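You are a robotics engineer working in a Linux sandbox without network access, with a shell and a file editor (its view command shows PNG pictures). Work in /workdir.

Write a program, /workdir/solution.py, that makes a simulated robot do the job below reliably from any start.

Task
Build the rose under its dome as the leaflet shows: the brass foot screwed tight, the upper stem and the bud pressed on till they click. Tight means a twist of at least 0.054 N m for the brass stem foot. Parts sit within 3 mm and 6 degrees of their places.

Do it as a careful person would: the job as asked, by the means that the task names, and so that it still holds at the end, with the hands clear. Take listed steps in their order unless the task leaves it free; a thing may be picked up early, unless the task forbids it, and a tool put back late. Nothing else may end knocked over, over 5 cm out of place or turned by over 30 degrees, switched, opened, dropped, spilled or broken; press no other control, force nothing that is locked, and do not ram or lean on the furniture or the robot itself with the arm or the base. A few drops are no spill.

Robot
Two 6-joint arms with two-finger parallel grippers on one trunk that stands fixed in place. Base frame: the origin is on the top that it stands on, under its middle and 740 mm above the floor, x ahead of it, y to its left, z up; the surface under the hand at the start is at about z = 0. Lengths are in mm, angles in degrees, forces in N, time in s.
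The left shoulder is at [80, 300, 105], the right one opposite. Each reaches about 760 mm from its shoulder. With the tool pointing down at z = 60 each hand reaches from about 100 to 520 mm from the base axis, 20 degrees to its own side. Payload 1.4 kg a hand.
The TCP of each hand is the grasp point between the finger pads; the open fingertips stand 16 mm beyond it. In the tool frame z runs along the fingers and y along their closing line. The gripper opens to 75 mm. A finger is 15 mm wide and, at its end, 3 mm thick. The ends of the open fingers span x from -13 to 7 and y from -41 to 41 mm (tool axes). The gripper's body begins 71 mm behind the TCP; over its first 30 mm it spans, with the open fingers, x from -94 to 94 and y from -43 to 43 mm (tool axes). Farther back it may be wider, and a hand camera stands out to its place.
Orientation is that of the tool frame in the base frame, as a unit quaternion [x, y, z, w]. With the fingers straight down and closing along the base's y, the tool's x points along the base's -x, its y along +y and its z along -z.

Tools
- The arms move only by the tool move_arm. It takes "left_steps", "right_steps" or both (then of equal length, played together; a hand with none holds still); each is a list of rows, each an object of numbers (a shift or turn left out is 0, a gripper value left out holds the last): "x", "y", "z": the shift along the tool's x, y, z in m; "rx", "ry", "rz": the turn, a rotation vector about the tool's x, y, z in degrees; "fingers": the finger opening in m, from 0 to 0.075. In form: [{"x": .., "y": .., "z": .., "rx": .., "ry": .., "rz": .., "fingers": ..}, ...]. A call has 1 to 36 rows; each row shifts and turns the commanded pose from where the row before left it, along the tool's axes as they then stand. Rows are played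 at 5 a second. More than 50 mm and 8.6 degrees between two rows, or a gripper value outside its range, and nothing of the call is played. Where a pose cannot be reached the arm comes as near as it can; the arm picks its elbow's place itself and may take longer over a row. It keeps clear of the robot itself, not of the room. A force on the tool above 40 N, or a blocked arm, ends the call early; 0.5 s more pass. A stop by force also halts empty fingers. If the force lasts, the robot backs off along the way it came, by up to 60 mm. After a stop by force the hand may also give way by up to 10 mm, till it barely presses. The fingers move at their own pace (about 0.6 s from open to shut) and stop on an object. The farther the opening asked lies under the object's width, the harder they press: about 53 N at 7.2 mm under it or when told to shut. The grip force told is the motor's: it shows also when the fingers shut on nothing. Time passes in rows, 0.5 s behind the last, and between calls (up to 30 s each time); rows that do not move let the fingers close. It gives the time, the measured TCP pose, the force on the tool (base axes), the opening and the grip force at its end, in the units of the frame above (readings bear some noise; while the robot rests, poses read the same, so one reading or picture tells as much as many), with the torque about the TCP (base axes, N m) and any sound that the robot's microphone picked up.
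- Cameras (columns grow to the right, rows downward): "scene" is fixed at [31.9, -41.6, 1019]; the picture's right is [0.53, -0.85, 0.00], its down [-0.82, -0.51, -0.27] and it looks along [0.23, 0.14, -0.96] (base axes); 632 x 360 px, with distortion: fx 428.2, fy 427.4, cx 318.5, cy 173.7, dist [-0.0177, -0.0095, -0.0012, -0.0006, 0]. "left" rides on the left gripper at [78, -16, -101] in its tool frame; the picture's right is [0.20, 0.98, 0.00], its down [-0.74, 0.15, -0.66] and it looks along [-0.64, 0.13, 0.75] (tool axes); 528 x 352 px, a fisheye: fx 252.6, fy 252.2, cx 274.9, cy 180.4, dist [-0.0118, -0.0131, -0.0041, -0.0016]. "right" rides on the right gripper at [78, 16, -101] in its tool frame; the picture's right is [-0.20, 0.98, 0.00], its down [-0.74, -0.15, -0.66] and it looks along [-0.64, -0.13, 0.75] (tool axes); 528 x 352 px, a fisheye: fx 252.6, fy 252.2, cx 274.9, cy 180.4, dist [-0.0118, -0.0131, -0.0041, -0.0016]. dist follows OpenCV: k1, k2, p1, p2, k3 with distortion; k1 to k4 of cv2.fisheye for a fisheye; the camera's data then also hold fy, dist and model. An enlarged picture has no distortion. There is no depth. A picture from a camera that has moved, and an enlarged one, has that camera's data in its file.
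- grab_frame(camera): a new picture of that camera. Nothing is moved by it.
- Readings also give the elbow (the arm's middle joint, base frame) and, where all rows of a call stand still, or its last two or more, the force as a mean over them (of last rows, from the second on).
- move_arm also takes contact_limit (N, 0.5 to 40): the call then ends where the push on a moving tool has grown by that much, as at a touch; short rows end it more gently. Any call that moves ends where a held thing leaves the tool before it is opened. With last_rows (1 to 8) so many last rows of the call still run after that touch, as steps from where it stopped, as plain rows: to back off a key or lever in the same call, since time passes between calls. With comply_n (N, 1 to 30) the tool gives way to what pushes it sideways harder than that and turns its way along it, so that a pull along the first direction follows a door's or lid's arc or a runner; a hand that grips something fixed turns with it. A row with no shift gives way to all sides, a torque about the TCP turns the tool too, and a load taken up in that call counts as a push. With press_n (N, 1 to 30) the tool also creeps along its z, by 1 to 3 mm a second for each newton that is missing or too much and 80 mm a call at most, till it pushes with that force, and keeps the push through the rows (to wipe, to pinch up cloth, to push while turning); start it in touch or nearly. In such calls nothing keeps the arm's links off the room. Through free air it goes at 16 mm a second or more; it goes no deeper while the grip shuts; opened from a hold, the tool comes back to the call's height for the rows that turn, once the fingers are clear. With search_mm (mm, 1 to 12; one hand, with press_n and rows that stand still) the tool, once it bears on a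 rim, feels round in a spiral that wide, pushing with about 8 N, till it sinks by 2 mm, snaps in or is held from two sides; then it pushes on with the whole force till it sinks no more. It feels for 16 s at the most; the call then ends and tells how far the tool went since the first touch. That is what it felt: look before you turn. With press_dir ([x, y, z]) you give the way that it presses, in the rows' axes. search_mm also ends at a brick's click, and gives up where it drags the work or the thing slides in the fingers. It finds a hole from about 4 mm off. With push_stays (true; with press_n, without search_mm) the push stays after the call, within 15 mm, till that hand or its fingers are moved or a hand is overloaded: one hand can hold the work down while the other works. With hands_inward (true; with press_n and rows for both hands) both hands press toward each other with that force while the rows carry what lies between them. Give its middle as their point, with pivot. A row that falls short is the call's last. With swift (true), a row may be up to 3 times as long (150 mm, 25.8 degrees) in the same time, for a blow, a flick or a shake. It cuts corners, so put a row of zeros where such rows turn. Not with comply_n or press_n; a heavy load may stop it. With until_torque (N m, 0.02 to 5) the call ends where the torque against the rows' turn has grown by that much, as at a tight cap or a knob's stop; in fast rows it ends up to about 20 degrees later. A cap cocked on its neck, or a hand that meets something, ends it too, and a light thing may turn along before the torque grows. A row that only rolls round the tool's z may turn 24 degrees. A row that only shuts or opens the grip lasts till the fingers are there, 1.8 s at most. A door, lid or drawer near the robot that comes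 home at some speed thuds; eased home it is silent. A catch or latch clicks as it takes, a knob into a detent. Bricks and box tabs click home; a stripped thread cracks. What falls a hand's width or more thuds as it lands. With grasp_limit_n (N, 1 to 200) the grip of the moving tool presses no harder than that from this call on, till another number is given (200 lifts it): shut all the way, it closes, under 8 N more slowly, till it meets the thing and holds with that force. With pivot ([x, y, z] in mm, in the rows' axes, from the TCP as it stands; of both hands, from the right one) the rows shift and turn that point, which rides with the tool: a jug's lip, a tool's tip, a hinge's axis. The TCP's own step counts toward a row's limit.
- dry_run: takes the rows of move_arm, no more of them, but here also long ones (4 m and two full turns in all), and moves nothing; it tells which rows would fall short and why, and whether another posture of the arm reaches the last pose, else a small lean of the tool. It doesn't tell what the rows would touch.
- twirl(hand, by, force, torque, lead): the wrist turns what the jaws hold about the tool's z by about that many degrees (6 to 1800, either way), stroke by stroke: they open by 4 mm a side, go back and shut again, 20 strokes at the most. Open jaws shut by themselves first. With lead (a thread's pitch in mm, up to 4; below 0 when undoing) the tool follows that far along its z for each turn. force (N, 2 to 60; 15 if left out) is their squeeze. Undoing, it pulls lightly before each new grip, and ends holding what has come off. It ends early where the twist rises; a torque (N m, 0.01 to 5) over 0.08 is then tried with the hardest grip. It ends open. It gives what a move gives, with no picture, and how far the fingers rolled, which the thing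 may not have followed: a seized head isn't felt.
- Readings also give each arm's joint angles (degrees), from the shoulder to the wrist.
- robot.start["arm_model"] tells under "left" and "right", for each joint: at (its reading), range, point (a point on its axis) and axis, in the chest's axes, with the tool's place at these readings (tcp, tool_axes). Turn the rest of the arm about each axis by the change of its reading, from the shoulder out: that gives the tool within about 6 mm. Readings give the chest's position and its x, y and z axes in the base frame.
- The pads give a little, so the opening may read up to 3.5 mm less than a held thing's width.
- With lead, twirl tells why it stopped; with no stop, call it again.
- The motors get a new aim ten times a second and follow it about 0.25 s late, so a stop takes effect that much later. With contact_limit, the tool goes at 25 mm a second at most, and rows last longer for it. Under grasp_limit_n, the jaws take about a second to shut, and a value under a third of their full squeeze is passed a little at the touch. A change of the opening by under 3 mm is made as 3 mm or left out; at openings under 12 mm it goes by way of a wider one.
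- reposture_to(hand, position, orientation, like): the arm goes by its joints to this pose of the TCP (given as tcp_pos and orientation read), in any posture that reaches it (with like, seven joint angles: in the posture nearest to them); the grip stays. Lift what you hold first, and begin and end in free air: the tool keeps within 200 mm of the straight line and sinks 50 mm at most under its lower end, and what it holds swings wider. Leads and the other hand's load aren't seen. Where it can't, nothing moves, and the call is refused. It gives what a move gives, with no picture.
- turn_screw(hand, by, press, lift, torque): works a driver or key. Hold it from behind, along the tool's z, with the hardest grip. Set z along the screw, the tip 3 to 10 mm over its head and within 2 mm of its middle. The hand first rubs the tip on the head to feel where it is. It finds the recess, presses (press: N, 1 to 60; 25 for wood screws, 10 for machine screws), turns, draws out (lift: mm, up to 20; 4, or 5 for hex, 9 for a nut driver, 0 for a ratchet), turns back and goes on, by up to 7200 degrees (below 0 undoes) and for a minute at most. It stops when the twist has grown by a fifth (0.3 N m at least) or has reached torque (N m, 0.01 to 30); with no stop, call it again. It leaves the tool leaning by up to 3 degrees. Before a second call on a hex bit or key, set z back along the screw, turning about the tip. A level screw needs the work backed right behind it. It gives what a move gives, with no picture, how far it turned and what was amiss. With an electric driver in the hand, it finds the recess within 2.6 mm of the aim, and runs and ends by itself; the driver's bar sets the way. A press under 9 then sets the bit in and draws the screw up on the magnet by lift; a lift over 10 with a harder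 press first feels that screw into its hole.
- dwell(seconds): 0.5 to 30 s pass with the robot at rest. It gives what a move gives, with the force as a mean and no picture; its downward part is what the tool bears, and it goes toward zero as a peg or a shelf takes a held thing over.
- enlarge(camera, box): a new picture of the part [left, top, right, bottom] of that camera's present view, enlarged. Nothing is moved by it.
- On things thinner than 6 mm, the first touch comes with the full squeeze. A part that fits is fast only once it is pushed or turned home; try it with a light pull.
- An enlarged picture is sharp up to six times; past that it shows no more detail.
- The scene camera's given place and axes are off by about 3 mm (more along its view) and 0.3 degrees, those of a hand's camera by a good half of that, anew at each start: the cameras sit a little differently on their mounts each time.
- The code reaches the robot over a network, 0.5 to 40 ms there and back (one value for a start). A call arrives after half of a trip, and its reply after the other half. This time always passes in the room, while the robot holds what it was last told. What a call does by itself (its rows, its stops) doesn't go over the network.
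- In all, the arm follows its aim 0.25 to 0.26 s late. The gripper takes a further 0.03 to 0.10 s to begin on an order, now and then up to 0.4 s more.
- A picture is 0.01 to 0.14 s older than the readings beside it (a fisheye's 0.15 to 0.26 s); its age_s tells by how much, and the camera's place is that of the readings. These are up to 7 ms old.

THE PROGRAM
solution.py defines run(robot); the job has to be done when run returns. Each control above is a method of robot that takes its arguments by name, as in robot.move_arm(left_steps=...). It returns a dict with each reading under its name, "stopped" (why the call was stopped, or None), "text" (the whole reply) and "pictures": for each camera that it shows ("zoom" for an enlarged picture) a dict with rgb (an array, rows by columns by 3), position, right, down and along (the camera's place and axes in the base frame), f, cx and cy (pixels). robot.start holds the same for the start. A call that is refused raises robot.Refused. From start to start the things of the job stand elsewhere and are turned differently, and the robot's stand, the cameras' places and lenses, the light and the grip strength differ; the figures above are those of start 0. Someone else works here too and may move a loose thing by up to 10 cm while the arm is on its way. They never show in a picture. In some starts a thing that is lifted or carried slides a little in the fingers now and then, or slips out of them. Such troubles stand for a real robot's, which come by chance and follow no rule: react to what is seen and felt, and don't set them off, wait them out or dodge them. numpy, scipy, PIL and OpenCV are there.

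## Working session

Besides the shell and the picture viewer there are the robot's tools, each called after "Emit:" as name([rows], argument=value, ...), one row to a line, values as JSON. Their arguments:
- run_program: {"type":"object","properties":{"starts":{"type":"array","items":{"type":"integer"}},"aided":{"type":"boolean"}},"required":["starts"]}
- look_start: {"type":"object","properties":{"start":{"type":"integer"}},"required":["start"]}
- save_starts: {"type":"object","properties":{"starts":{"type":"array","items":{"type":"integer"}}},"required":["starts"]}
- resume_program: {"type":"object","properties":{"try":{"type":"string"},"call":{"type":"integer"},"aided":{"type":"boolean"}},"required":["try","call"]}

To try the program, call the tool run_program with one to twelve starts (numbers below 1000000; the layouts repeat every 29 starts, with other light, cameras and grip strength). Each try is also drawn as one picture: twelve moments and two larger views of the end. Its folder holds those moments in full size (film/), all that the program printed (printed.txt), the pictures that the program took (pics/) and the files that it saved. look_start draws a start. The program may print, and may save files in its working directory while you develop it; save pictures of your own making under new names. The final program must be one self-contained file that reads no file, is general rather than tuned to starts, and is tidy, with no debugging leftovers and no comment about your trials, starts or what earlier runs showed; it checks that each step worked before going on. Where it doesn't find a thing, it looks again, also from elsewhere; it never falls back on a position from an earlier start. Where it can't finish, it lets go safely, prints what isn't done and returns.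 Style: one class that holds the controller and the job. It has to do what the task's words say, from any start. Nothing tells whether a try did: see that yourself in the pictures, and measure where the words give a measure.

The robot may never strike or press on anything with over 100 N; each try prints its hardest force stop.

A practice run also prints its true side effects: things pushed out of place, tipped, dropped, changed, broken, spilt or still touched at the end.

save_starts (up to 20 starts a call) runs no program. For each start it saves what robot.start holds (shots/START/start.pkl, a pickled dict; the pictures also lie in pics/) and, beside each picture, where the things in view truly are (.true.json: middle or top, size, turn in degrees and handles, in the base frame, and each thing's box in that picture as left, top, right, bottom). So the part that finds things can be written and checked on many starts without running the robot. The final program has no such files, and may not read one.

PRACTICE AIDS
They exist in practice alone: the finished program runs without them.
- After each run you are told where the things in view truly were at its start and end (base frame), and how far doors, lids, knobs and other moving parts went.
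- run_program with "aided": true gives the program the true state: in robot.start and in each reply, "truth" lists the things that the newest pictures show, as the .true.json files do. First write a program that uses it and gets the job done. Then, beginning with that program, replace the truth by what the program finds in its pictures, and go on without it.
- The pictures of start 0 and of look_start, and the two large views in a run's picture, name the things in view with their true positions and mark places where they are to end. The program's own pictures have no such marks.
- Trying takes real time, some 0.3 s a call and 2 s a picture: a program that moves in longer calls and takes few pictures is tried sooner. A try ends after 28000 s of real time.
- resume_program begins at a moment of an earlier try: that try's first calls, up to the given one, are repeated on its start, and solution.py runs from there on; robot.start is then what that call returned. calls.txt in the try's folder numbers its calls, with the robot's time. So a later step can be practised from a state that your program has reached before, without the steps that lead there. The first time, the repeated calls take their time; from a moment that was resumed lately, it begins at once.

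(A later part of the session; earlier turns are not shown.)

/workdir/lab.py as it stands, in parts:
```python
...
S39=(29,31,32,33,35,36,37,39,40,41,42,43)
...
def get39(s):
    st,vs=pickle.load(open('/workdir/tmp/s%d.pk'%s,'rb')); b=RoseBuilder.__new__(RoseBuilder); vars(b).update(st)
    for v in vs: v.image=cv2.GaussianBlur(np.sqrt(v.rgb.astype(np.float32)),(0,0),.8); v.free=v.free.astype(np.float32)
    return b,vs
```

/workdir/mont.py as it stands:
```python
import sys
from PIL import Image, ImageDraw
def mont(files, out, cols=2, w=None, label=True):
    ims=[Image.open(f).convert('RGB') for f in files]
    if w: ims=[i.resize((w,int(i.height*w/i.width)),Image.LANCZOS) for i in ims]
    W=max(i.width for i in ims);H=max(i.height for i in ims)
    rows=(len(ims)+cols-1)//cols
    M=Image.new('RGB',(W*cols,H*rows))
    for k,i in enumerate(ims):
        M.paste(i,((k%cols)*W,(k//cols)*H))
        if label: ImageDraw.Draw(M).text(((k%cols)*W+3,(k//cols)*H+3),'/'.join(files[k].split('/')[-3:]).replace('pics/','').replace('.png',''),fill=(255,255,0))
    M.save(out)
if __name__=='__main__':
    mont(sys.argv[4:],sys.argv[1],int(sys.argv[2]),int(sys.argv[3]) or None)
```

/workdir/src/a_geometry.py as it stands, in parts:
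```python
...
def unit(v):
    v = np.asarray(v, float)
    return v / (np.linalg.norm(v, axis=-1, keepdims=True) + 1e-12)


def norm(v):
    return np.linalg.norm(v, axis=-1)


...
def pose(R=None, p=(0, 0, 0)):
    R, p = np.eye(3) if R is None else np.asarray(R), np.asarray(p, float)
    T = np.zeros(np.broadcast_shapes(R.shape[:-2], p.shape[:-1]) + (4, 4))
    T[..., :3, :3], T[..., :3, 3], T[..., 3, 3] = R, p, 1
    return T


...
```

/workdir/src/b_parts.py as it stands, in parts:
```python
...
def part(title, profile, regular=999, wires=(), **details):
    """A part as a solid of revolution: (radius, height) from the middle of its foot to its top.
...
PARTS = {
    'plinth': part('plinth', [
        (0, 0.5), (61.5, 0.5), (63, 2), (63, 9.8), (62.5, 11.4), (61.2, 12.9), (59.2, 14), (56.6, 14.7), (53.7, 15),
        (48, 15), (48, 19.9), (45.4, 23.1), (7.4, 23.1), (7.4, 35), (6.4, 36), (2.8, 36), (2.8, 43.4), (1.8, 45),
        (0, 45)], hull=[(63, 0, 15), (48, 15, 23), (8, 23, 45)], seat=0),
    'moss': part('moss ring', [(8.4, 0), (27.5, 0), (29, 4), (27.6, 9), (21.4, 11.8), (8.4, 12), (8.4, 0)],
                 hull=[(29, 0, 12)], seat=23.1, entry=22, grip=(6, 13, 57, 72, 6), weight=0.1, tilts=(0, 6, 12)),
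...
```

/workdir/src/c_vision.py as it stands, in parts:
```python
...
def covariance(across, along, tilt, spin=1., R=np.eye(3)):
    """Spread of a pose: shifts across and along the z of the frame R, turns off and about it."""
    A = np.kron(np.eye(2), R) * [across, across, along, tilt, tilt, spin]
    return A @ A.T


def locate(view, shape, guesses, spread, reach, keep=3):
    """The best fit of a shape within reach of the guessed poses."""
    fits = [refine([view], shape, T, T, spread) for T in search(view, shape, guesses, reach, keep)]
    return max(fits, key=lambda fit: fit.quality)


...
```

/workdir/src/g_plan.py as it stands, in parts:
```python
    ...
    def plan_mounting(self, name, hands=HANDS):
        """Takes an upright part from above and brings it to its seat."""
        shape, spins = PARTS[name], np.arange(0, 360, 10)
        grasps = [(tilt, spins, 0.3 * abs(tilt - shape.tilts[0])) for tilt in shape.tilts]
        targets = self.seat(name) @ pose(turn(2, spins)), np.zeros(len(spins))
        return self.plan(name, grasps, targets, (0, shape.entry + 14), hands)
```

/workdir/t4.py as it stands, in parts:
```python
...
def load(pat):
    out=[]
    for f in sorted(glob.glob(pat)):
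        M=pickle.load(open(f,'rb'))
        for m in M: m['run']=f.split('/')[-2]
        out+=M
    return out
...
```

```bash
cd /workdir; cat dev.py lab.py build.py; cat x11.py
```

```text
# ======== development only ========
import pickle, time, sys, traceback, os
np.set_printoptions(precision=2, suppress=True, linewidth=220)
NAMES = {'round plinth':'plinth','moss ring':'moss','brass stem foot':'foot','leaf trio':'leaf','upper stem':'stem','petal cup':'cup','inner bud':'bud','clear dome':'dome'}
LOG = open('dev.log','w'); COUNT=[0,0]; CALLS=[]
def note(self,*a,level=1):
    s='%3d %5.0f '%(COUNT[0],self.readings.get('clock',0))+' '.join('%.2f'%x if isinstance(x,(float,np.floating)) else str(x) for x in a)
    LOG.write((' ' if level>1 else '')+s+'\n'); LOG.flush()
    if level<1: print(s)
def show(self,view,items=(),label=''):
    im=np.clip(view.image**2*np.where(view.free>0.99,1,.6)[...,None],0,255); im=np.clip(im*min(3,150/np.percentile(im,70)),0,255).astype(np.uint8).copy()
    for shape,T in items:
        try: _,uv,_,rim=outline(view,shape,T,3)
        except Exception: continue
        for (u,v),r in zip(uv,rim):
            if abs(u)<1e4 and abs(v)<1e4: cv2.circle(im,(int(round(u)),int(round(v))),0,(0,255,255) if r else (255,0,255),-1)
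    cv2.putText(im,label,(4,im.shape[0]-8),0,.55,(255,255,0),1); COUNT[1]+=1
    cv2.imwrite('v%04d_%03d_%s.jpg'%(COUNT[0],COUNT[1],label.split(' ')[0]),im[...,::-1],[1,88])
RoseBuilder.note=note; RoseBuilder.show=show
_call=RoseBuilder.call
def call(self,tool,**k):
    COUNT[0]+=1; r=_call(self,tool,**k)
    if 'truth' in r or 'truth' in self.readings:
        self.truth={**getattr(self,'truth',{}),**{NAMES.get(t['name'],t['name']):t for t in r.get('truth',[])}}
    extra=[l for l in r['text'].split('\n') if l and l.split(':')[0] not in self.readings and not l.startswith(('clock','chest','truth','left joints','right joints')) and 'times; it has' not in l]
    if extra and tool not in('grab_frame','enlarge'): self.note('TEXT',tool,' | '.join(extra)[:400])
    return r
RoseBuilder.call=call
_take=RoseBuilder.take
def take(self,*a,**k):
    v=_take(self,*a,**k); v.call=COUNT[0]; v.tool=self.tool(v.hand); v.opening=self.opening(v.hand)
    pickle.dump(dict({a:b for a,b in vars(v).items() if a not in('image','free','edges')},things=dict(self.things),held=dict(self.held),built=list(self.built),board=self.board,truth=getattr(self,'truth',None),errors=self.errors[v.hand]),open('view%04d.pk'%COUNT[0],'wb'))
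    return v
RoseBuilder.take=take
def checkpoint(self,name):
    st={a:b for a,b in vars(self).items() if a!='robot'}; pickle.dump((COUNT[0],st),open('cp_%s.pk'%name,'wb')); self.note('checkpoint',name,COUNT[0])
RoseBuilder.checkpoint=checkpoint
def restore(robot,path):
    n,st=pickle.load(open(path,'rb')); pm,pv=RoseBuilder.picture_mount,RoseBuilder.__dict__['picture_view']
    RoseBuilder.picture_mount=RoseBuilder.picture_view=lambda *a:None
    b=RoseBuilder(SimpleNamespace(start={**st['readings'],'pictures':dict(left=0,right=0)})); RoseBuilder.picture_mount,RoseBuilder.picture_view=pm,pv
    vars(b).update(st); b.robot=robot; COUNT[0]=n; return b
def true_things(self):
    out={}
    for n,t in self.truth.items():
        c=np.array(t['centre'],float)
        if n in PARTS: out[n]=pose(None,[c[0],c[1],round(t['foot_top_z'][0]/9)*9.]) if t['tilt']<45 else None
        if n=='rose dome board': self.board=pose(turn(2,t['yaw']+90),[c[0],c[1],0])
        if n=='rose dome leaflet': self.leaflet=leaflet_pose(c[0]-96,c[1],t['yaw']+90)
    return out
RoseBuilder.true_things=true_things
MOVES=[]
_follow=RoseBuilder.follow
def follow(self,hand,path,*a,**k):
    dirs=self.lead(hand,path)[1]; q0=self.links(hand); r=_follow(self,hand,path,*a,**k)
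    J=jacobian(hand,self.read[hand]); tq=J[:3].T@np.array(self.readings[hand+'_ft_force'])*.057296+J[3:].T@np.array(self.readings[hand+'_moment'])
    MOVES.append(dict(hand=hand,call=COUNT[0],goal=self.as_read(hand,np.array(path[-1])),q0=q0,links=self.links(hand),read=self.read[hand],aim=self.aim[hand],dirs=dirs,tq=tq,n=len(path),bias=self.biased[hand],drag=self.drag[hand],kw=k,held=self.held[hand] and self.held[hand][0]))
    pickle.dump(MOVES,open('moves.pk','wb')); return r
RoseBuilder.follow=follow
def tr(b,*ns): return ' '.join('%s %s z%s yaw %s tilt %s;'%(n,b.truth[n]['centre'],b.truth[n]['foot_top_z'],b.truth[n]['yaw'],b.truth[n]['tilt']) for n in ns)
def fresh(b):
    n=RoseBuilder.picture_mount,RoseBuilder.__dict__['picture_view']; RoseBuilder.picture_mount=RoseBuilder.picture_view=lambda *a:None
    c=RoseBuilder(SimpleNamespace(start={**b.readings,'pictures':dict(left=0,right=0)})); RoseBuilder.picture_mount,RoseBuilder.picture_view=n
    b.drag,b.doubt=c.drag,c.doubt
    for h in HANDS: b.anchor(h)
def warm(b,h,n=8):
    for k in range(n): b.follow(h,np.linspace(b.joints(h),b.joints(h)+(-1)**k*np.array([1,-1,-1,1,1,1.]),3)[1:])
    print(b.drag[h].T)
# offline helpers: the program's source plus loaders for saved views
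import sys,os,json,glob,builtins
sys.path.insert(0,'/workdir'); import build
_src=build.source().replace("open('dev.log','w')","open('/workdir/tmp/dev.log','w')"); exec(compile(_src,'solution','exec'))
from PIL import Image
def rundir(n,s=None): return sorted(glob.glob('/workdir/runs/%03d_start%s'%(n,'*' if s is None else s)))[0]
def views(d,kind=None,calls=None):
    out=[]; pics=[(f,json.load(open(f))) for f in sorted(glob.glob(d+'/pics/*.json')) if 'true' not in f and not os.path.basename(f).startswith('000')]
    for f in sorted(glob.glob(d+'/view*.pk')):
        v=pickle.load(open(f,'rb'))
        while pics:
            pf,c=pics.pop(0)
            if abs(c['f']-v['f'])<1e-6 and abs(c['cx']-v['centre'][0])<1e-6: break
        if kind and (v['dist'] is None)!=(kind=='zoom') or calls is not None and v['call'] not in calls: continue
        c['rgb']=np.array(Image.open(pf.replace('.json','.png')).convert('RGB')); w=RoseBuilder.picture_view(c,v['pose']); vars(w).update(v); w.rgb=c['rgb']; w.file=pf
        mask_fingers(w,w.tool,w.opening); out.append(w)
    return out
def overlay(view,items=(),sc=1,gain=True):
    im=view.image**2 if not hasattr(view,'rgb') else view.rgb.astype(float); im=np.clip(im*(min(3,150/np.percentile(im,70)) if gain else 1),0,255).astype(np.uint8); im=cv2.resize(im,None,fx=sc,fy=sc,interpolation=cv2.INTER_CUBIC)
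    for shape,T in items:
        _,uv,_,rim=outline(view,shape,T,3/sc**.5)
        for (u,v),r in zip((uv+.5)*sc-.5,rim):
            if abs(u)<1e4 and abs(v)<1e4: cv2.circle(im,(int(round(u)),int(round(v))),0,(0,255,255) if r else (255,0,255),-1)
    return im
def tile(ims,cols,w,out='/workdir/tmp/m1.png',labels=None):
    ims=[cv2.resize(i,(w,int(w*i.shape[0]/i.shape[1])),interpolation=cv2.INTER_AREA) for i in ims]; ims=[np.dstack([i]*3) if i.ndim==2 else i for i in ims]; H=max(i.shape[0] for i in ims); M=np.zeros((H*-(-len(ims)//cols),w*cols,3),np.uint8)
    for k,i in enumerate(ims):
        i=i.astype(np.uint8).copy()
        if labels: cv2.putText(i,str(labels[k]),(3,14),0,.5,(255,255,0),1)
        M[k//cols*H:k//cols*H+i.shape[0],k%cols*w:(k%cols+1)*w]=i
    Image.fromarray(M).save(out)
def tagged(n,name):
    d=rundir(n); tags=pickle.load(open(d+'/tags.pk','rb')); return [v for v in views(d,'zoom') if tags.get(v.call)==name]
def triangulate(vs,px):
    A=np.zeros((3,3));b=np.zeros(3)
    for v,p in zip(vs,px):
        if p is None: continue
        d=v.pose[:3,:3]@unit(np.r_[(np.array(p)-v.centre)/v.f,1]); P=np.eye(3)-np.outer(d,d); A+=P; b+=P@v.pose[:3,3]
    return np.linalg.solve(A,b)
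def rectify(v,T,R,h0,h1,sc=10,top=None,step=5):
    e=apply(inverse(T),v.pose[:3,3]); side=unit(np.cross([0,0,1],e))
    r,h=np.meshgrid(np.arange(-R,R,1/sc),np.arange(h1,h0,-1/sc))
    P=r[...,None]*side+h[...,None]*UP if top is None else np.dstack([r,h,0*r+top])
    im=sample(overlay(v),project(v,P@T[:3,:3].T+T[:3,3])).copy(); g=im.copy()
    for x in range(-int(R)//step*step,int(R)+1,step): cv2.line(g,(int((x+R)*sc),0),(int((x+R)*sc),9999),(255,255,255),1); cv2.putText(im,str(x),(int((x+R)*sc),30),0,.4,(255,255,0),1)
    for y in range(int(h0)//step*step,int(h1)+1,step): cv2.line(g,(0,int((h1-y)*sc)),(9999,int((h1-y)*sc)),(255,255,255),1); cv2.putText(im,str(y),(0,int((h1-y)*sc)),0,.4,(255,255,0),1)
    return cv2.addWeighted(im,.75,g,.25,0)
def joint(vs,Ts,mk,par,free,widths=(4,3,2,1.5,1,1,.8),spread=None):
    """per-view poses (prior: the given ones) + shape parameters"""
    par=dict(par); Ts=list(Ts); P=[T.copy() for T in Ts]; n=len(vs); p0=dict(par)
    for w in widths:
        sh=part('',mk(par)); H=np.zeros((6*n+len(free),)*2); g=np.zeros(len(H)); qs=[]
        for i,v in enumerate(vs):
            T=Ts[i]; mid=apply(T,[0,0,sh.middle]); pts,px,ac,rim=outline(v,sh,T,2); s=visible(v,px); pts,px,ac=pts[s],px[s],ac[s]
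            sl=np.stack([((project(v,pts+.01*e)-px)*ac).sum(1)/.01 for e in np.eye(3)],1); J=np.zeros((len(px),len(H))); J[:,6*i:6*i+6]=np.c_[sl,np.radians(np.cross(pts-mid,sl))]
            loc=apply(inverse(T),pts); rh=np.c_[np.hypot(loc[:,0],loc[:,1]),loc[:,2]]; pr=sh.profile; d=np.diff(pr,axis=0)
            t=np.clip(((rh[:,None]-pr[:-1])*d).sum(-1)/((d*d).sum(-1)+1e-9),0,1); k=norm(pr[:-1]+t[...,None]*d-rh[:,None]).argmin(1); t=t[np.arange(len(k)),k][:,None]
            for j,f in enumerate(free):
                dp=(np.array(mk({**par,f:par[f]+.01}),float)-pr)/.01; m=dp[k]*(1-t)+dp[k+1]*t
                J[:,6*n+j]=((np.c_[unit(loc[:,:2])*m[:,:1],m[:,1]]@T[:3,:3].T)*sl).sum(1)
            off,st=edges_near(v.image,px,ac,int(2.5*w+2)); m=st*np.exp(-.5*(off/w)**2); tot=m.sum(1); wt=tot/(tot+.15)*np.minimum(tot,1)/(1.5*max(w,1))**2
            H+=J.T@(J*wt[:,None]); g+=J.T@(wt*(m*off).sum(1)/(tot+1e-9)); F=inverse(covariance(1,1,.5) if spread is None else spread); qs.append(m.max(1).mean())
            H[6*i:6*i+6,6*i:6*i+6]+=F*4; g[6*i:6*i+6]+=4*F@np.r_[apply(P[i],[0,0,sh.middle])-mid,rotvec(P[i][:3,:3]@T[:3,:3].T)]
        for j,f in enumerate(free): H[6*n+j,6*n+j]+=1; g[6*n+j]+=p0[f]-par[f]
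        x=np.linalg.solve(H,g); c=np.array([0,0,sh.middle])
        for i in range(n):
            R=rotation(x[6*i+3:6*i+6])@Ts[i][:3,:3]; Ts[i]=pose(R,apply(Ts[i],c)+x[6*i:6*i+3]-R@c)
        for j,f in enumerate(free): par[f]+=x[6*n+j]
        M=axis_pose(np.mean([T[:3,2] for T in Ts],0),np.mean([T[:3,3] for T in Ts],0)); P=[pose(swing(T[:3,2],M[:3,2])@T[:3,:3],M[:3,3]) for T in Ts]
    print('q',np.array(qs),' '.join('%s=%.2f'%(f,par[f]) for f in free)); print('mean',M[:3,3],M[:3,2],'scatter',np.std([T[:3,3] for T in Ts],0))
    return Ts,par

S39=(29,31,32,33,35,36,37,39,40,41,42,43)
def tagged39(s,name):
    d=rundir(39,s); tags=pickle.load(open(d+'/tags.pk','rb')); return [v for v in views(d,'zoom',[c for c,t in tags.items() if t==name])]
def load39(s,far=False):
    """builder with the new calibration + all views re-posed"""
    d=rundir(39,s); f=d+'/cp_cal.pk'; b=restore(None,f if os.path.exists(f) and not far else d+'/cp_far.pk'); tags=pickle.load(open(d+'/tags.pk','rb'))
    r=pickle.load(open('/workdir/shots/%d/start.pkl'%(s-29),'rb')); keep=b.readings; b.readings=r; b.first={h:b.joint_readings(h) for h in HANDS}; b.readings=keep
    for g in pickle.load(open('/workdir/tmp/G.pk','rb')):
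        if g[0]==s: b.mount[g[1]]=g[2]
    b.calibrate(); vs=views(d)
    for v in vs:
        v.tag=tags.get(v.call); v.pose=b.camera(v.hand,v.links,b.errors[v.hand]); v.tool=b.tool(v.hand,v.links+b.deviation(v.hand,v.links,b.errors[v.hand]))
        v.free[:]=0; v.free[3:-3,3:-3]=1; mask_fingers(v,v.tool,v.opening)
    b.glances=[v for v in vs if v.dist is not None]; b.truth0=b.glances[-1].truth
    return b,vs
def get39(s):
    st,vs=pickle.load(open('/workdir/tmp/s%d.pk'%s,'rb')); b=RoseBuilder.__new__(RoseBuilder); vars(b).update(st)
    for v in vs: v.image=cv2.GaussianBlur(np.sqrt(v.rgb.astype(np.float32)),(0,0),.8); v.free=v.free.astype(np.float32)
    return b,vs
import glob,sys,re
def source(final=False):
    s=''.join(open(f).read() for f in sorted(glob.glob('/workdir/src/*.py')))
    return '\n'.join(l for l in s.split('\n') if not l.endswith('# dev')) if final else s+open('/workdir/dev.py').read()
if __name__=='__main__':
    a=sys.argv[1] if len(sys.argv)>1 else ''
    s=source(a=='final')
    if a.endswith('.py'): s+='\n'+open(a).read()
    compile(s,'solution.py','exec'); open('/workdir/solution.py','w').write(s); print(len(s.split('\n')),'lines')
def run(robot):
    b=RoseBuilder(robot); b.truth={NAMES.get(t['name'],t['name']):t for t in robot.start['truth']}; tags={}
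    try:
        for h in HANDS: b.retract(h)
        for h in HANDS:
            b.lookout(h)
            for w in (75,10):
                b.grip(h,w); b.take(h,apply(b.tool(h),[0,0,4]),52); tags[COUNT[0]]='finger%d'%w
            b.grip(h,30); b.overlook(h); b.study_plinth(h,2,(280,380)); b.lookout(h); b.glance(h)
        b.note(len(b.sightings),b.things['plinth'][:3,3], b.truth['plinth']['centre'],level=0); b.checkpoint('far')
        tt=b.true_things(); tt.pop('plinth')
        for n,T in tt.items():
            b.things[n]=T if T is not None else pose(None,np.array(b.truth[n]['centre'])-[0,0,20])
        b.explored=True
        for h in HANDS:
            b.study_plinth(h,3,(160,230))
            for n in tt:
                c=np.array(b.truth[n]['centre'],float)
                if (c[1]>0)==(h=='left'):
                    b.look_at(h,c,(280,340) if n=='dome' else (170,230),(20,50) if n=='dome' else (50,85)); b.take(h,c,130 if n=='dome' else 60); tags[COUNT[0]]=n
            b.lookout(h)
        b.note(b.things['plinth'][:3,3], b.truth['plinth']['centre'],level=0)
        b.checkpoint('cal')
    except Exception: traceback.print_exc(file=sys.stdout)
    pickle.dump(tags,open('tags.pk','wb'))
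```

```bash
cd /workdir; cat x5.py x6.py x7.py x8.py xl.py x9.py
```

```text
SPINS=np.arange(-180,180,7.5)
def best(b,h,name,T,tilt,lifts,spins=SPINS,**o):
    G=grasp_pose(name,tilt,spins); s=b.rate(h,T@G,lifts,opening=PARTS[name].grip[3],load=None,**o)
    q=solve_joints(h,T@G); k=np.nanargmax(s-.03*abs(q[:,5])); print(name,h,'spin',spins[k],'score',s[k],q[k]); return G[k]
def run(robot):
    b=restore(robot,'/workdir/runs/013_start9/cp_cal.pk'); h='left'
    try:
        n='moss'; G=best(b,h,n,b.things[n],0,(0,30),ignore=[n]); b.pick(h,n,G)
        S=b.seat(n)@best(b,h,n,b.seat(n),0,(0,40)); b.go_to(h,b.tool_for(h,b.seat(n,36),S)); b.align(h,S,28)
        for k in range(14):
            if b.step_down(h,S,3)<1: break
        b.let_go(h,70); b.built.append(n); b.measure_plinth(h); b.lookout(h,0,30); b.checkpoint('moss')
    except Exception: traceback.print_exc(file=sys.stdout)
def upright_frame(T): return pose(turn(2,heading_of(T[:3,2]))@turn(1,tilt_of(T)),T[:3,3])
def run(robot):
    b=restore(robot,'/workdir/runs/020_start9/cp_moss.pk'); n='foot'
    try:
        Tf,Ts=pickle.load(open('/workdir/tmp/lying.pk','rb')); b.things['foot']=upright_frame(Tf); b.things['stem']=upright_frame(Ts)
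        p=b.plan_standing(n) 
        p=b.plan_turning(n)
        if robot: b.move_part(n,p); b.measure(p.hand,n); b.checkpoint('turned')
        else: b.things[n]=p.target
        p=b.plan_standing(n)
        if robot: b.move_part(n,p); b.things[n]=pose(None,p.target[:3,3]*[1,1,0]+9*UP); b.measure(p.hand,n); b.checkpoint('stood')
    except Exception: traceback.print_exc(file=sys.stdout)
def run(robot):
    b=restore(robot,'/workdir/runs/021_start9/cp_stood.pk'); n='foot'
    try:
        b.things[n]=pose(None,b.things[n][:3,3])
        p=b.plan_mounting(n); h=p.hand
        b.pick(h,n,p.grasp); b.go_to(h,b.tool_for(h,b.seat(n,24),p.tool)); b.align(h,p.tool,14); b.checkpoint('over')
        last=99
        for k in range(9):
            z=b.step_down(h,p.tool,2)
        b.measure_plinth(h,[b.measure_load(h,.5)]); print(b.offset(h),b.joints(h)); b.checkpoint('onstud')
    except Exception: traceback.print_exc(file=sys.stdout)
def tr(b,*ns): return ' '.join('%s %s yaw %s tilt %s'%(n,b.truth[n]['centre'],b.truth[n]['yaw'],b.truth[n]['tilt']) for n in ns)
def run(robot):
    b=restore(robot,'/workdir/runs/022_start9/cp_onstud.pk'); n='foot'; h='left'
    try:
        spins=np.arange(-180,180,10.); s=b.rate(h,b.seat(n,2)@grasp_pose(n,0,spins),(0,),opening=30,load=None,ignore=[n,'moss','plinth']); print(spins[s>8])
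        now=heading_of(-b.tool(h)[:3,0]); print('now',now); lo,hi=spins[s>8].min(),spins[s>8].max(); z=4.
        for k in range(13):
            T=b.circle(h,now,lo,z,0,push=3,sink=(now-lo)/360)
            lag=b.aim[h]-b.links(h)-b.biased[h]
            b.note('stroke',now-lo,'miss',b.tool(h)[:3,3]-T[:3,3],'lag',lag,'M',b.readings[h+'_moment'],'F',b.readings[h+'_ft_force'],level=0)
            G=b.held[h][1]; b.things[n]=b.tool(h)@G; b.held[h]=None; b.relax(h); b.grip(h,30)
            b.circle(h,lo,hi,z,0,stride=7); now=hi
            b.measure_plinth(h); b.things[n]=b.seat(n,z); b.measure(h,n,3); z=(inverse(b.seat(n))@b.things[n])[2,3]
            b.note('   z',(inverse(b.seat(n))@b.things[n])[:3,3],tr(b,'foot','plinth'),level=0)
            b.settle(h,b.seat(n,z)@grasp_pose(n,0,hi)); w=b.grip(h,0,12); b.held[h]=n,inverse(b.tool(h))@b.things.pop(n)
            b.checkpoint('s%d'%k)
    except Exception: traceback.print_exc(file=sys.stdout)
def lower(b,h,spun,till=.8,stop=9):
        z=b.offset(h)[2]; st=0
        for k in range(26):
            a=np.radians(137.5*st); aside=(st>1)*min(.3*st,1.2)*np.array([np.cos(a),np.sin(a)])
            last,z=z,b.step_down(h,spun,min(2.5,z-till+1),push=min(st,2),aside=aside)
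            if z<till or st>=stop: break
            st=0 if last-z>.7 else st+1
def lower(b,h,spun,till=.8,stop=9):
        z=b.offset(h)[2]; st=0
        for k in range(26):
            a=np.radians(137.5*st); aside=(st>1)*min(.3*st,1.2)*np.array([np.cos(a),np.sin(a)])
            last,z=z,b.step_down(h,spun,min(2.5,z-till+1),push=min(st,2),aside=aside)
            if z<till or st>=stop: break
            st=0 if last-z>.7 else st+1
def watch(b,h,o):
    n,G=b.held[h]; T=b.tool(h)@G; v=b.take(o,apply(T,[0,0,70]),115)
    f=locate(v,PARTS[n],[T],covariance(6,4,2),10); b.show(v,[(PARTS[n],f.pose)],'dome %.2f'%f.quality); b.held[h]=n,inverse(b.tool(h))@f.pose
    b.measure_plinth(o); print('watch %.2f'%f.quality,f.pose[:3,3]-T[:3,3],'offset',b.offset(h),f.pose[:3,2],tr(b,n))
def run(robot):
    b=restore(robot,'/workdir/runs/036_start9/cp_bud.pk')
    try:
        n='dome'; PARTS[n].entry=150; p=b.plan_mounting(n); h=p.hand; o=HANDS[h=='left']
        if not robot: return
        b.lookout('left',0,30)
        b.pick(h,n,p.grasp); print(b.readings[h+'_ft_force'],tr(b,n)); b.checkpoint('domeheld')
        b.go_to(h,b.tool_for(h,b.seat(n,165),p.tool))
        b.look_at(o,apply(b.seat(n),[0,0,110]),(260,330),(10,40)); b.checkpoint('over')
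        for z in (160,160,100,50,20,12):
            watch(b,h,o); goal=b.tool_for(h,b.seat(n,z),p.tool); b.slide(h,goal,4); b.settle(h,goal,b.held[h][1][:3,3],(1.2,1.2,.3,1,1,.1)); print('  at',b.offset(h))
        watch(b,h,o); lower(b,h,p.tool,0,3); watch(b,h,o)
        b.let_go(h,44); b.take(o); print(tr(b,n,'plinth'))
    except Exception: traceback.print_exc(file=sys.stdout)
```

```bash
cd /workdir; python mont.py tmp/m1.png 2 640 start0/pics/000_scene.png start0/pics/000_left.png start0/pics/000_right.png; ls runs | tail -15; ls tmp | head -50; cat runs/039_start29/dev.log | tail -40
```

```text
037_start9
038_start30
038_start34
039_start29
039_start31
039_start32
039_start33
039_start35
039_start36
039_start37
039_start39
039_start40
039_start41
039_start42
039_start43
008_start4.pkl
008_start4.png
008_start9.pkl
008_start9.png
G.pk
a.png
a.py
b.png
b.py
cal.py
cupT.pk
dev.log
domeT.pk
fing.pk
fingfit.pk
fingfit.py
leafT.pk
lying.pk
m1.png
m2.png
obs-50.pkl
obs50.pkl
s29.pk
s31.pk
s32.pk
s33.pk
s35.pk
s36.pk
s37.pk
s39.pk
s40.pk
s41.pk
s42.pk
s43.pk
up.pk
 16    30 ring [218. 372.] 0.24
 16    30 ring [522. 278.] 0.22
 18    34 ring [226.  26.] 0.29
 18    34 ring [570. -40.] 0.26
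 20    42 ring [222.  24.] 0.52
  21    42 calibration 1 rms 0.05 max 0.1 [-0.   -0.45 -0.01 -1.03 -1.32  0.63  0.01 -0.12  0.05 -0.01 -0.01 -0.01 -0.   -0.   -0.01] [-0.  0. -0. -0.  0.  0.  0.  0.  0.  0.  0.  0.  0.  0.  0.] [215.69   6.11]
 23    50 ring [218.   4.] 0.51
  24    50 calibration 2 rms 0.17 max 0.3 [ 0.    0.33 -0.36 -1.47 -1.36  0.85 -0.21  0.04  0.13  0.01  0.04  0.03  0.   -0.   -0.01] [-0.  0.  0.  0.  0. -0. -0.  0.  0. -0. -0. -0. -0.  0.  0.] [218.85   2.35]
  27    64 calibration 3 rms 0.66 max 2.1 [-0.01 -0.31  0.53 -1.36 -1.53  0.74 -1.36  0.68 -0.73  0.03  0.04  0.1   0.   -0.   -0.61] [-0. -0. -0.  0.  0.  0. -0. -0. -0. -0. -0. -0.  0.  0.  0.] [215.98   2.6 ]
  30    76 calibration 4 rms 1.33 max 3.8 [ 0.1  -0.   -0.21 -1.56 -1.69  0.76 -0.31  0.34 -1.7  -0.18  0.06  0.06 -0.06  0.18 -0.37] [-0.  0. -0.  0. -0. -0.  0.  0. -0. -0. -0.  0.  0. -0.  0.] [214.41   1.56]
 43   101 ring [ 156. -354.] 0.21
 43   101 ring [ 196. -168.] 0.18
 45   106 ring [518.   8.] 0.38
 45   106 ring [560. -36.] 0.27
 47   113 ring [214.  28.] 0.62
  48   113 calibration 5 rms 1.20 max 3.8 [-0.25 -0.   -0.2  -1.56 -1.69  0.76 -0.31  0.35 -1.71 -0.18  0.06  0.06 -0.06  0.18 -0.37] [ 0.04 -0.08 -0.55  1.51  1.89 -0.99 -0.    0.2  -0.12  0.   -0.01 -0.02 -0.   -0.01  0.01] [216.27   2.54]
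 50   122 ring [410. -14.] 0.43
 50   122 ring [222.  -8.] 0.43
  51   122 calibration 6 rms 1.11 max 3.8 [ 0.21 -0.   -0.21 -1.56 -1.69  0.76 -0.31  0.34 -1.69 -0.18  0.06  0.06 -0.06  0.18 -0.37] [ 0.04 -0.24 -0.74  1.97  2.06 -0.14  1.42 -1.06 -1.34  0.08 -0.02 -0.1   0.   -0.02  0.02] [213.86   1.27]
  54   136 calibration 7 rms 1.16 max 3.8 [-0.3  -0.01 -0.19 -1.56 -1.69  0.76 -0.31  0.37 -1.75 -0.18  0.06  0.06 -0.06  0.18 -0.37] [-0.62  0.05 -0.33  1.36  1.54 -0.67  1.96 -0.37 -2.66  0.06 -0.09 -0.21  0.    0.   -0.3 ] [216.47   2.7 ]
  57   147 calibration 8 rms 1.14 max 3.8 [ 0.09 -0.01 -0.2  -1.56 -1.69  0.76 -0.31  0.36 -1.73 -0.18  0.06  0.06 -0.06  0.18 -0.37] [-0.56 -0.02 -0.51  0.29  1.5  -0.79  0.91  1.35 -7.58 -0.15 -0.08 -0.15 -0.02  0.3  -0.02] [214.46   1.63]
 60   156 8 [214.46   1.63   9.  ] [214.0, 5.0, 32.0]
 60   156 checkpoint far 60
  63   166 calibration 9 rms 1.16 max 3.2 [ 0.32  0.19 -0.64 -1.05 -1.56  1.13 -0.29  0.8   0.49 -0.11 -0.03 -0.02 -0.14  0.21 -0.62] [-0.71 -0.02 -0.51  0.29  1.5  -0.79  0.91  1.35 -7.57 -0.15 -0.08 -0.15 -0.02  0.3  -0.02] [215.25   1.23]
  66   178 calibration 10 rms 1.11 max 3.1 [ 0.17  0.34 -0.77 -1.1  -1.6   1.1  -0.04  1.34  0.61 -0.09 -0.02 -0.04 -0.14  0.22 -0.59] [-0.78 -0.02 -0.51  0.29  1.5  -0.79  0.91  1.35 -7.58 -0.15 -0.08 -0.15 -0.02  0.3  -0.02] [215.62   1.03]
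  68   185 calibration 11 rms 1.19 max 3.2 [ 0.18  0.28 -0.76 -1.14 -1.71  0.81  0.67  1.47  0.37 -0.14 -0.05 -0.1  -0.11  0.22 -0.34] [-0.55 -0.02 -0.52  0.29  1.5  -0.79  0.91  1.33 -7.55 -0.15 -0.08 -0.15 -0.02  0.3  -0.02] [214.43   1.67]
  83   237 calibration 12 rms 1.24 max 3.2 [-0.06  0.28 -0.75 -1.14 -1.71  0.81  0.67  1.48  0.37 -0.14 -0.05 -0.1  -0.11  0.22 -0.34] [-0.5   0.33 -1.61  0.98  1.64 -0.34  0.65  0.4  -4.84 -0.1   0.06 -0.   -0.04  0.36  0.04] [215.7    2.35]
  86   251 calibration 13 rms 1.22 max 3.2 [-0.03  0.28 -0.76 -1.14 -1.71  0.81  0.67  1.48  0.37 -0.14 -0.05 -0.1  -0.11  0.22 -0.34] [-0.45  0.4  -1.18  0.9   1.67 -0.34  0.35  0.66 -4.98 -0.11  0.06  0.02 -0.03  0.29  0.05] [215.53   2.25]
  89   264 calibration 14 rms 1.33 max 4.6 [-0.03  0.28 -0.76 -1.14 -1.71  0.81  0.67  1.48  0.37 -0.14 -0.05 -0.1  -0.11  0.22 -0.34] [-0.5   0.31 -1.4   0.71  1.64 -0.41  0.53  0.48 -4.82 -0.09  0.04 -0.01  0.04  0.32  0.3 ] [215.56   2.27]
 94   278 [215.56   2.27   9.  ] [214.0, 5.0, 32.0]
 94   278 checkpoint cal 94
```

View /workdir/tmp/m1.png

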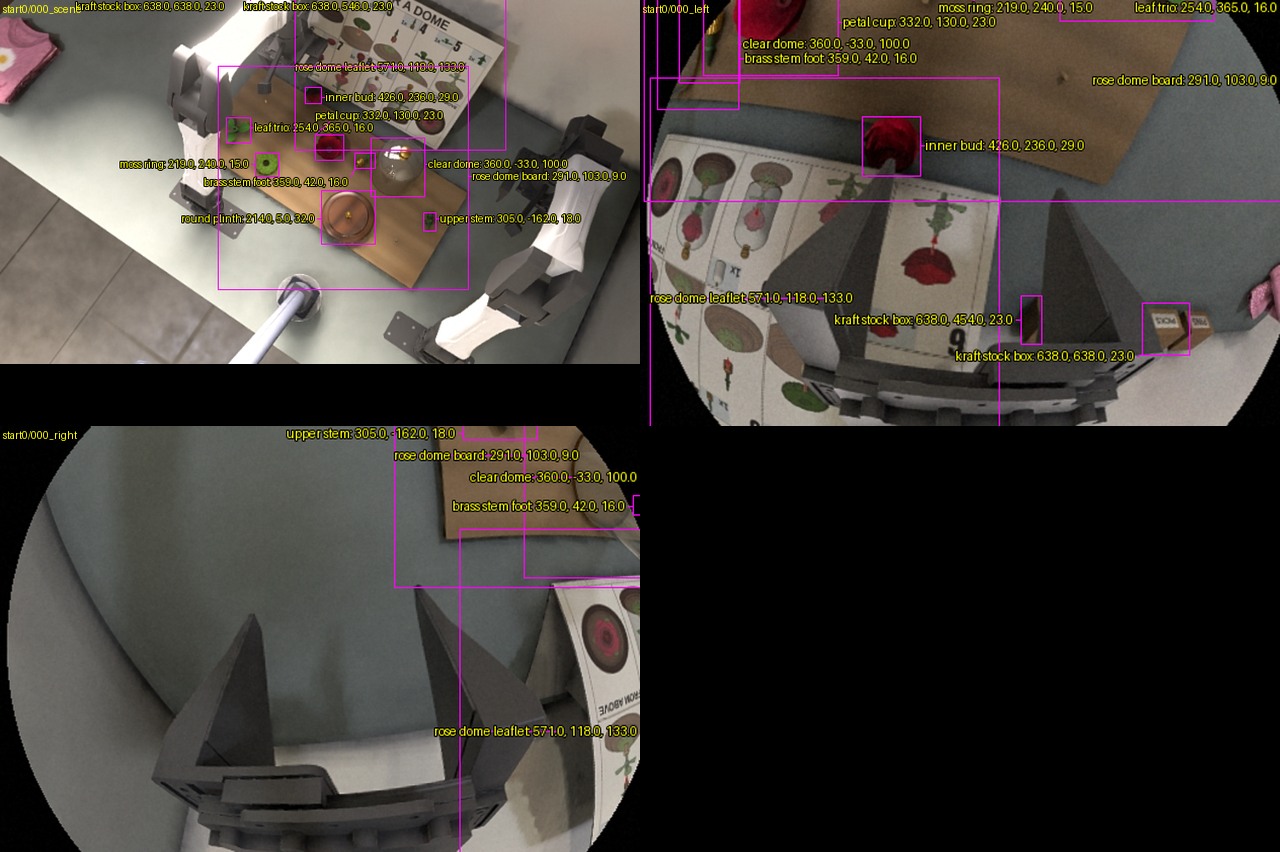

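```bash
cd /workdir; python - <<'E'
import re
s=open('src/b_parts.py').read()
old=s[s.index("    'plinth': part("):s.index("    'moss': part(")]
new="""    'plinth': part('plinth', [
        (0, 0.5), (61.2, 0.5), (62.65, 2), (62.65, 9.8), (62.15, 11.4), (60.85, 12.9), (58.9, 14), (56.3, 14.7),
        (53.4, 15), (47.75, 15), (47.75, 19.9), (45.15, 23.1), (7.35, 23.1), (7.35, 35), (6.4, 36), (2.8, 36),
        (2.8, 43.4), (1.8, 45), (0, 45)], hull=[(63, 0, 15), (48, 15, 23), (8, 23, 45)], seat=0),
"""
open('src/b_parts.py','w').write(s.replace(old,new))
E
cat > tmp/a.py <<'E'
exec(open('/workdir/lab.py').read())
res={}
for s in S39:
    b,vs=get39(s)
    for v in vs:
        if v.tag in ('moss','cup','bud','dome','leaf'):
            t=v.truth[v.tag]
            if t['tilt']>3: continue
            c=np.array(t['centre'],float); fl=round(t['foot_top_z'][0]/9)*9.
            T=pose(None,[c[0],c[1],fl]); f=locate(v,PARTS[v.tag],[T],covariance(8,8,.5),8)
            ray=T[:3,3]-v.pose[:3,3]; d=f.pose[:3,3]-T[:3,3]
            res.setdefault(v.tag,[]).append([s,f.quality,*d,d@unit(ray)/norm(ray)*100, d[2]/ray[2]*100,np.sqrt(f.spread[2,2])])
for k,r in res.items():
    print(k); print(np.array(r)); print('median',np.median(r,0))
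E
python tmp/a.py
```

```text
moss
[[29.    0.48  2.33  3.88 -2.05  2.02  1.2   0.29]
 [31.    0.5  -0.6   1.34 -0.05 -0.32  0.03  0.27]
 [32.    0.45  2.17  0.57 -0.33  0.86  0.22  0.25]
 [33.    0.49  0.35  1.13  0.11  0.17 -0.06  0.28]
 [35.    0.47 -1.65  1.03 -0.81  0.78  0.46  0.29]
 [36.    0.48 -0.82 -0.4   0.33  0.02 -0.18  0.26]
 [37.    0.52 -0.52  1.9  -1.27  0.54  0.76  0.27]
 [39.    0.48 -0.04  1.57  0.76 -0.74 -0.52  0.26]
 [40.    0.44  0.47  0.57  0.01  0.03 -0.01  0.28]
 [41.    0.48 -1.23  1.59 -0.43  0.1   0.24  0.26]
 [43.    0.47 -0.91  0.21 -0.73  0.13  0.45  0.25]]
median [36.    0.48 -0.52  1.13 -0.33  0.13  0.22  0.27]
leaf
[[29.    0.72 -1.8  -4.66 -0.03 -0.55  0.02  1.19]
 [31.    0.78  3.2   9.57  1.15 -0.52 -0.71  0.74]
 [32.    0.63  3.15 -6.36  1.57 -2.26 -1.02  0.98]
 [33.    0.82 -2.71  7.73  1.15 -0.66 -0.74  0.59]
 [39.    0.7  -2.53 -5.14  0.71 -0.73 -0.35  1.06]
 [40.    0.7  -8.43  1.48  2.43 -3.48 -1.54  0.87]
 [41.    0.82  5.45  5.88  1.43  0.59 -0.76  0.91]
 [43.    0.78 -3.48 -5.83 -0.34 -0.85  0.22  0.81]]
median [36.    0.75 -2.16 -1.59  1.15 -0.69 -0.72  0.89]
cup
[[29.    0.62  0.6  -3.4  -4.11  2.51  2.49  1.21]
 [31.    0.58  1.6  -1.45 -3.38  2.04  2.02  1.22]
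 [32.    0.61  1.77 -0.29 -2.24  1.16  1.07  1.54]
 [33.    0.8  -0.31 -0.08 -0.89  0.3   0.44  1.63]
 [35.    0.63  0.44 -2.24 -2.31  1.39  1.26  1.27]
 [36.    0.74  1.08 -0.42 -0.9   0.64  0.49  1.21]
 [37.    0.73  0.7   0.4  -3.4   1.68  2.    1.55]
 [39.    0.47  1.23 -5.66 -6.7   3.86  3.73  1.3 ]
 [40.    0.58  0.59 -0.17  1.82 -0.6  -1.13  1.06]
 [41.    0.65  1.75 -0.28 -3.55  1.88  2.08  1.12]
 [43.    0.62  0.95 -0.86 -3.07  1.41  1.59  1.35]]
median [36.    0.62  0.95 -0.42 -3.07  1.41  1.59  1.27]
bud
[[29.    0.44 10.47 -3.77 -1.38  3.93  0.87  1.15]
 [31.    0.5   2.22  2.27 -0.26  0.7   0.14  1.14]
 [32.    0.56  2.84  0.57 -3.06  1.7   1.49  1.18]
 [33.    0.57 -0.57 -0.42 -0.93  0.17  0.46  1.13]
 [35.    0.63 -1.26 -0.99 -0.75  0.69  0.43  1.13]
 [36.    0.57  0.27  1.77 -2.55  1.15  1.16  1.26]
 [37.    0.52  3.87 -0.49 -5.5   3.1   3.21  1.23]
 [39.    0.64  2.21  1.39  0.73  0.2  -0.4   1.24]
 [40.    0.51 -1.68  1.09  1.13 -0.93 -0.62  0.96]
 [42.    0.53 -4.9  -3.37  4.99 -1.24 -2.37  1.57]
 [43.    0.54  1.57  2.05 -3.24  1.72  1.66  1.24]]
median [36.    0.54  1.57  0.57 -0.93  0.7   0.46  1.18]
dome
[[29.    0.69 -1.3   2.29  1.77 -0.73 -0.77  0.21]
 [31.    0.63 -1.75  0.97  1.19 -0.6  -0.48  0.25]
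 [32.    0.62  1.64  0.38  0.93  0.04 -0.36  0.17]
 [33.    0.64 -1.56 -1.78  2.82 -1.   -1.44  0.14]
 [35.    0.68 -2.35  0.59  1.11 -0.55 -0.37  0.33]
 [36.    0.7  -0.35 -4.39  2.02 -0.71 -0.84  0.22]
 [37.    0.69 -0.9   0.99  0.79 -0.37 -0.32  0.2 ]
 [39.    0.7  -1.58  2.38  1.04 -0.51 -0.42  0.24]
 [40.    0.72 -1.53 -0.34  0.91 -0.45 -0.31  0.32]
 [41.    0.76 -3.18 -0.13  1.15 -0.85 -0.48  0.18]
 [43.    0.66 -2.65  1.89  1.97 -0.89 -0.99  0.13]]
median [36.    0.69 -1.56  0.59  1.15 -0.6  -0.48  0.21]
```

```bash
cd /workdir
cat > tmp/a.py <<'E'
import json,glob,pickle,numpy as np
L={}
other={}
for s in range(15):
    t={}
    for f in glob.glob('/workdir/shots/%d/pics/*.true.json'%s):
        d=json.load(open(f))
        for x in (d if isinstance(d,list) else d.get('things',d.get('truth',[]))): t[x['name']+('' if x['name'] not in('kraft stock box',) else str(x['centre']))]=x
    L[s]=t
    print(s,' '.join('%s(%d,%d,z%d t%d)'%(n.split()[-1],*t[n]['centre'][:2],t[n]['foot_top_z'][0],t[n]['tilt']) for n in ['round plinth','clear dome','moss ring','brass stem foot','leaf trio','upper stem','petal cup','inner bud'] if n in t), *['%s(%d,%d,%d)'%(n.split()[-1],*t[n]['centre'][:2],t[n]['yaw']) for n in ('rose dome board','rose dome leaflet') if n in t])
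    print('     ',[(n[:14],[int(v) for v in x['centre']],[int(v) for v in x['size']]) for n,x in t.items() if n not in ['round plinth','clear dome','moss ring','brass stem foot','leaf trio','upper stem','petal cup','inner bud','rose dome board','rose dome leaflet']])
print(L[0]['brass stem foot'])
E
python tmp/a.py
```

```text
0 plinth(214,5,z9 t0) dome(360,-33,z9 t0) ring(219,240,z9 t0) foot(359,42,z3 t99) trio(254,365,z9 t0) stem(305,-162,z8 t86) cup(332,130,z9 t0) bud(426,236,z9 t0) board(291,103,-91) leaflet(571,118,-90)
      [('kraft stock bo', [638, 454, 23], [72, 62, 46]), ('kraft stock bo', [638, 546, 23], [72, 62, 46]), ('kraft stock bo', [638, 638, 23], [72, 62, 46])]
1 plinth(310,-64,z9 t0) dome(405,-204,z9 t0) ring(302,46,z9 t0) foot(268,-148,z3 t99) trio(275,237,z9 t0) stem(171,-264,z-5 t86) cup(403,82,z8 t3) bud(377,316,z0 t0) board(340,-66,-93) leaflet(610,3,-89)
      [('kraft stock bo', [688, 304, 23], [72, 62, 46]), ('kraft stock bo', [688, 396, 23], [72, 62, 46]), ('kraft stock bo', [688, 488, 23], [72, 62, 46])]
2 plinth(290,72,z9 t0) dome(413,-80,z9 t0) ring(317,198,z9 t0) trio(342,292,z9 t0) cup(411,194,z9 t0) bud(291,427,z0 t0) board(340,55,-89) leaflet(628,102,-90)
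      [('kraft stock bo', [688, 404, 23], [72, 62, 46]), ('kraft stock bo', [688, 496, 23], [72, 62, 46]), ('kraft stock bo', [688, 588, 23], [72, 62, 46])]
3 plinth(274,12,z9 t0) dome(365,-128,z9 t0) ring(221,144,z9 t0) foot(376,-17,z3 t99) trio(252,292,z9 t0) stem(239,-234,z8 t86) cup(305,141,z9 t0) bud(407,165,z9 t0) board(304,14,-87) leaflet(570,0,-90)
      [('kraft stock bo', [638, 354, 23], [72, 62, 46]), ('kraft stock bo', [638, 446, 23], [72, 62, 46]), ('kraft stock bo', [638, 538, 23], [72, 62, 46])]
4 plinth(310,-50,z9 t0) dome(412,-185,z9 t0) ring(265,85,z9 t0) foot(291,-136,z3 t99) trio(304,196,z9 t0) stem(180,-62,z-4 t86) cup(397,73,z8 t2) bud(474,150,z9 t0) board(340,-50,-90) leaflet(597,-123,-92)
      [('kraft stock bo', [688, 304, 23], [72, 62, 46]), ('kraft stock bo', [688, 396, 23], [72, 62, 46])]
5 plinth(295,-66,z9 t0) dome(402,-194,z9 t0) ring(263,60,z9 t0) foot(397,-87,z0 t97) trio(256,160,z9 t0) stem(177,9,z-9 t115) cup(388,85,z9 t0) bud(350,223,z9 t0) board(324,-65,-87) leaflet(606,-45,-92)
      [('kraft stock bo', [688, 304, 23], [72, 62, 46]), ('kraft stock bo', [688, 396, 23], [72, 62, 46]), ('kraft stock bo', [688, 488, 23], [72, 62, 46]), ('wreath board', [475, 495, -250], [800, 360, 19])]
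6 plinth(262,-93,z9 t0) dome(402,-142,z9 t0) ring(279,51,z9 t0) foot(294,-180,z3 t99) trio(239,285,z-5 t7) stem(206,-233,z8 t86) cup(404,99,z9 t0) bud(196,65,z9 t0) board(326,-47,-92) leaflet(602,-44,-88)
      [('kraft stock bo', [688, 304, 23], [72, 62, 46]), ('kraft stock bo', [688, 396, 23], [72, 62, 46])]
7 plinth(310,-50,z9 t0) dome(345,-199,z9 t0) ring(265,85,z9 t0) foot(406,-16,z0 t97) trio(485,159,z-19 t29) stem(177,-176,z-4 t86) cup(361,61,z9 t0) bud(381,254,z9 t0) board(340,-50,-90) leaflet(621,-85,-90)
      [('kraft stock bo', [688, 304, 23], [72, 62, 46]), ('kraft stock bo', [688, 396, 23], [72, 62, 46]), ('kraft stock bo', [688, 488, 23], [72, 62, 46])]
8 plinth(262,-2,z9 t0) dome(357,-149,z9 t0) ring(214,132,z9 t0) trio(331,242,z7 t5) stem(150,-213,z-9 t112) cup(324,135,z9 t0) bud(408,156,z9 t0) board(292,-1,-88) leaflet(568,-67,-90)
      [('kraft stock bo', [638, 354, 23], [72, 62, 46]), ('kraft stock bo', [638, 446, 23], [72, 62, 46])]
9 plinth(310,50,z9 t0) dome(412,-85,z9 t0) ring(269,157,z9 t0) foot(292,-71,z0 t97) trio(240,292,z9 t0) stem(234,-138,z5 t86) cup(416,207,z9 t0) bud(334,282,z9 t0) board(340,50,-90) leaflet(607,55,-91)
      [('kraft stock bo', [688, 404, 23], [72, 62, 46]), ('kraft stock bo', [688, 496, 23], [72, 62, 46]), ('kraft stock bo', [688, 588, 23], [72, 62, 46])]
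10 plinth(295,51,z9 t0) dome(401,-81,z9 t0) ring(266,206,z9 t0) foot(308,-72,z3 t99) trio(387,440,z0 t0) stem(240,-197,z8 t86) cup(384,166,z9 t0) bud(290,387,z0 t0) board(325,52,-88) leaflet(594,14,-91)
      [('kraft stock bo', [688, 404, 23], [72, 62, 46]), ('kraft stock bo', [688, 496, 23], [72, 62, 46])]
11 plinth(394,18,z9 t0) dome(391,-138,z9 t0) ring(278,149,z9 t0) foot(278,16,z3 t99) trio(383,233,z9 t0) stem(192,-128,z8 t86) cup(369,154,z8 t2) bud(473,179,z9 t0) board(336,5,-97) leaflet(620,0,-90)
      [('kraft stock bo', [688, 354, 23], [72, 62, 46]), ('kraft stock bo', [688, 446, 23], [72, 62, 46]), ('kraft stock bo', [688, 538, 23], [72, 62, 46])]
12 plinth(305,-32,z9 t0) dome(405,-169,z9 t0) ring(262,103,z9 t0) foot(417,-76,z0 t97) trio(314,212,z9 t0) stem(186,-215,z-5 t81) cup(372,102,z9 t0) bud(409,340,z0 t180) board(335,-33,-91) leaflet(613,-51,-94)
      [('kraft stock bo', [688, 304, 23], [72, 62, 46]), ('kraft stock bo', [688, 396, 23], [72, 62, 46])]
13 plinth(319,-140,z9 t0) dome(398,-287,z9 t0) ring(264,-1,z9 t0) foot(314,-254,z3 t99) trio(356,182,z-3 t6) stem(221,-175,z8 t86) cup(401,-23,z9 t0) bud(405,91,z9 t0) board(331,-140,-93) leaflet(626,-135,-90)
      [('kraft stock bo', [688, 296, 23], [72, 62, 46]), ('kraft stock bo', [688, 204, 23], [72, 62, 46]), ('kraft stock bo', [688, 388, 23], [72, 62, 46]), ('wreath board', [475, 395, -250], [800, 360, 19])]
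14 plinth(260,50,z9 t0) dome(362,-85,z9 t0) ring(215,185,z9 t0) foot(286,-95,z0 t97) trio(271,288,z9 t0) stem(274,-175,z5 t86) cup(290,167,z9 t0) bud(357,348,z9 t0) board(290,50,-90) leaflet(571,51,-91)
      [('kraft stock bo', [638, 404, 23], [72, 62, 46]), ('kraft stock bo', [638, 496, 23], [72, 62, 46]), ('kraft stock bo', [638, 588, 23], [72, 62, 46])]
{'name': 'brass stem foot', 'centre': [359.0, 42.0, 16.0], 'size': [19.0, 19.0, 56.0], 'yaw': -19.0, 'tilt': 99, 'foot_top_z': [3.0, 30.0], 'box': [32, -5, 82, 68]}
```

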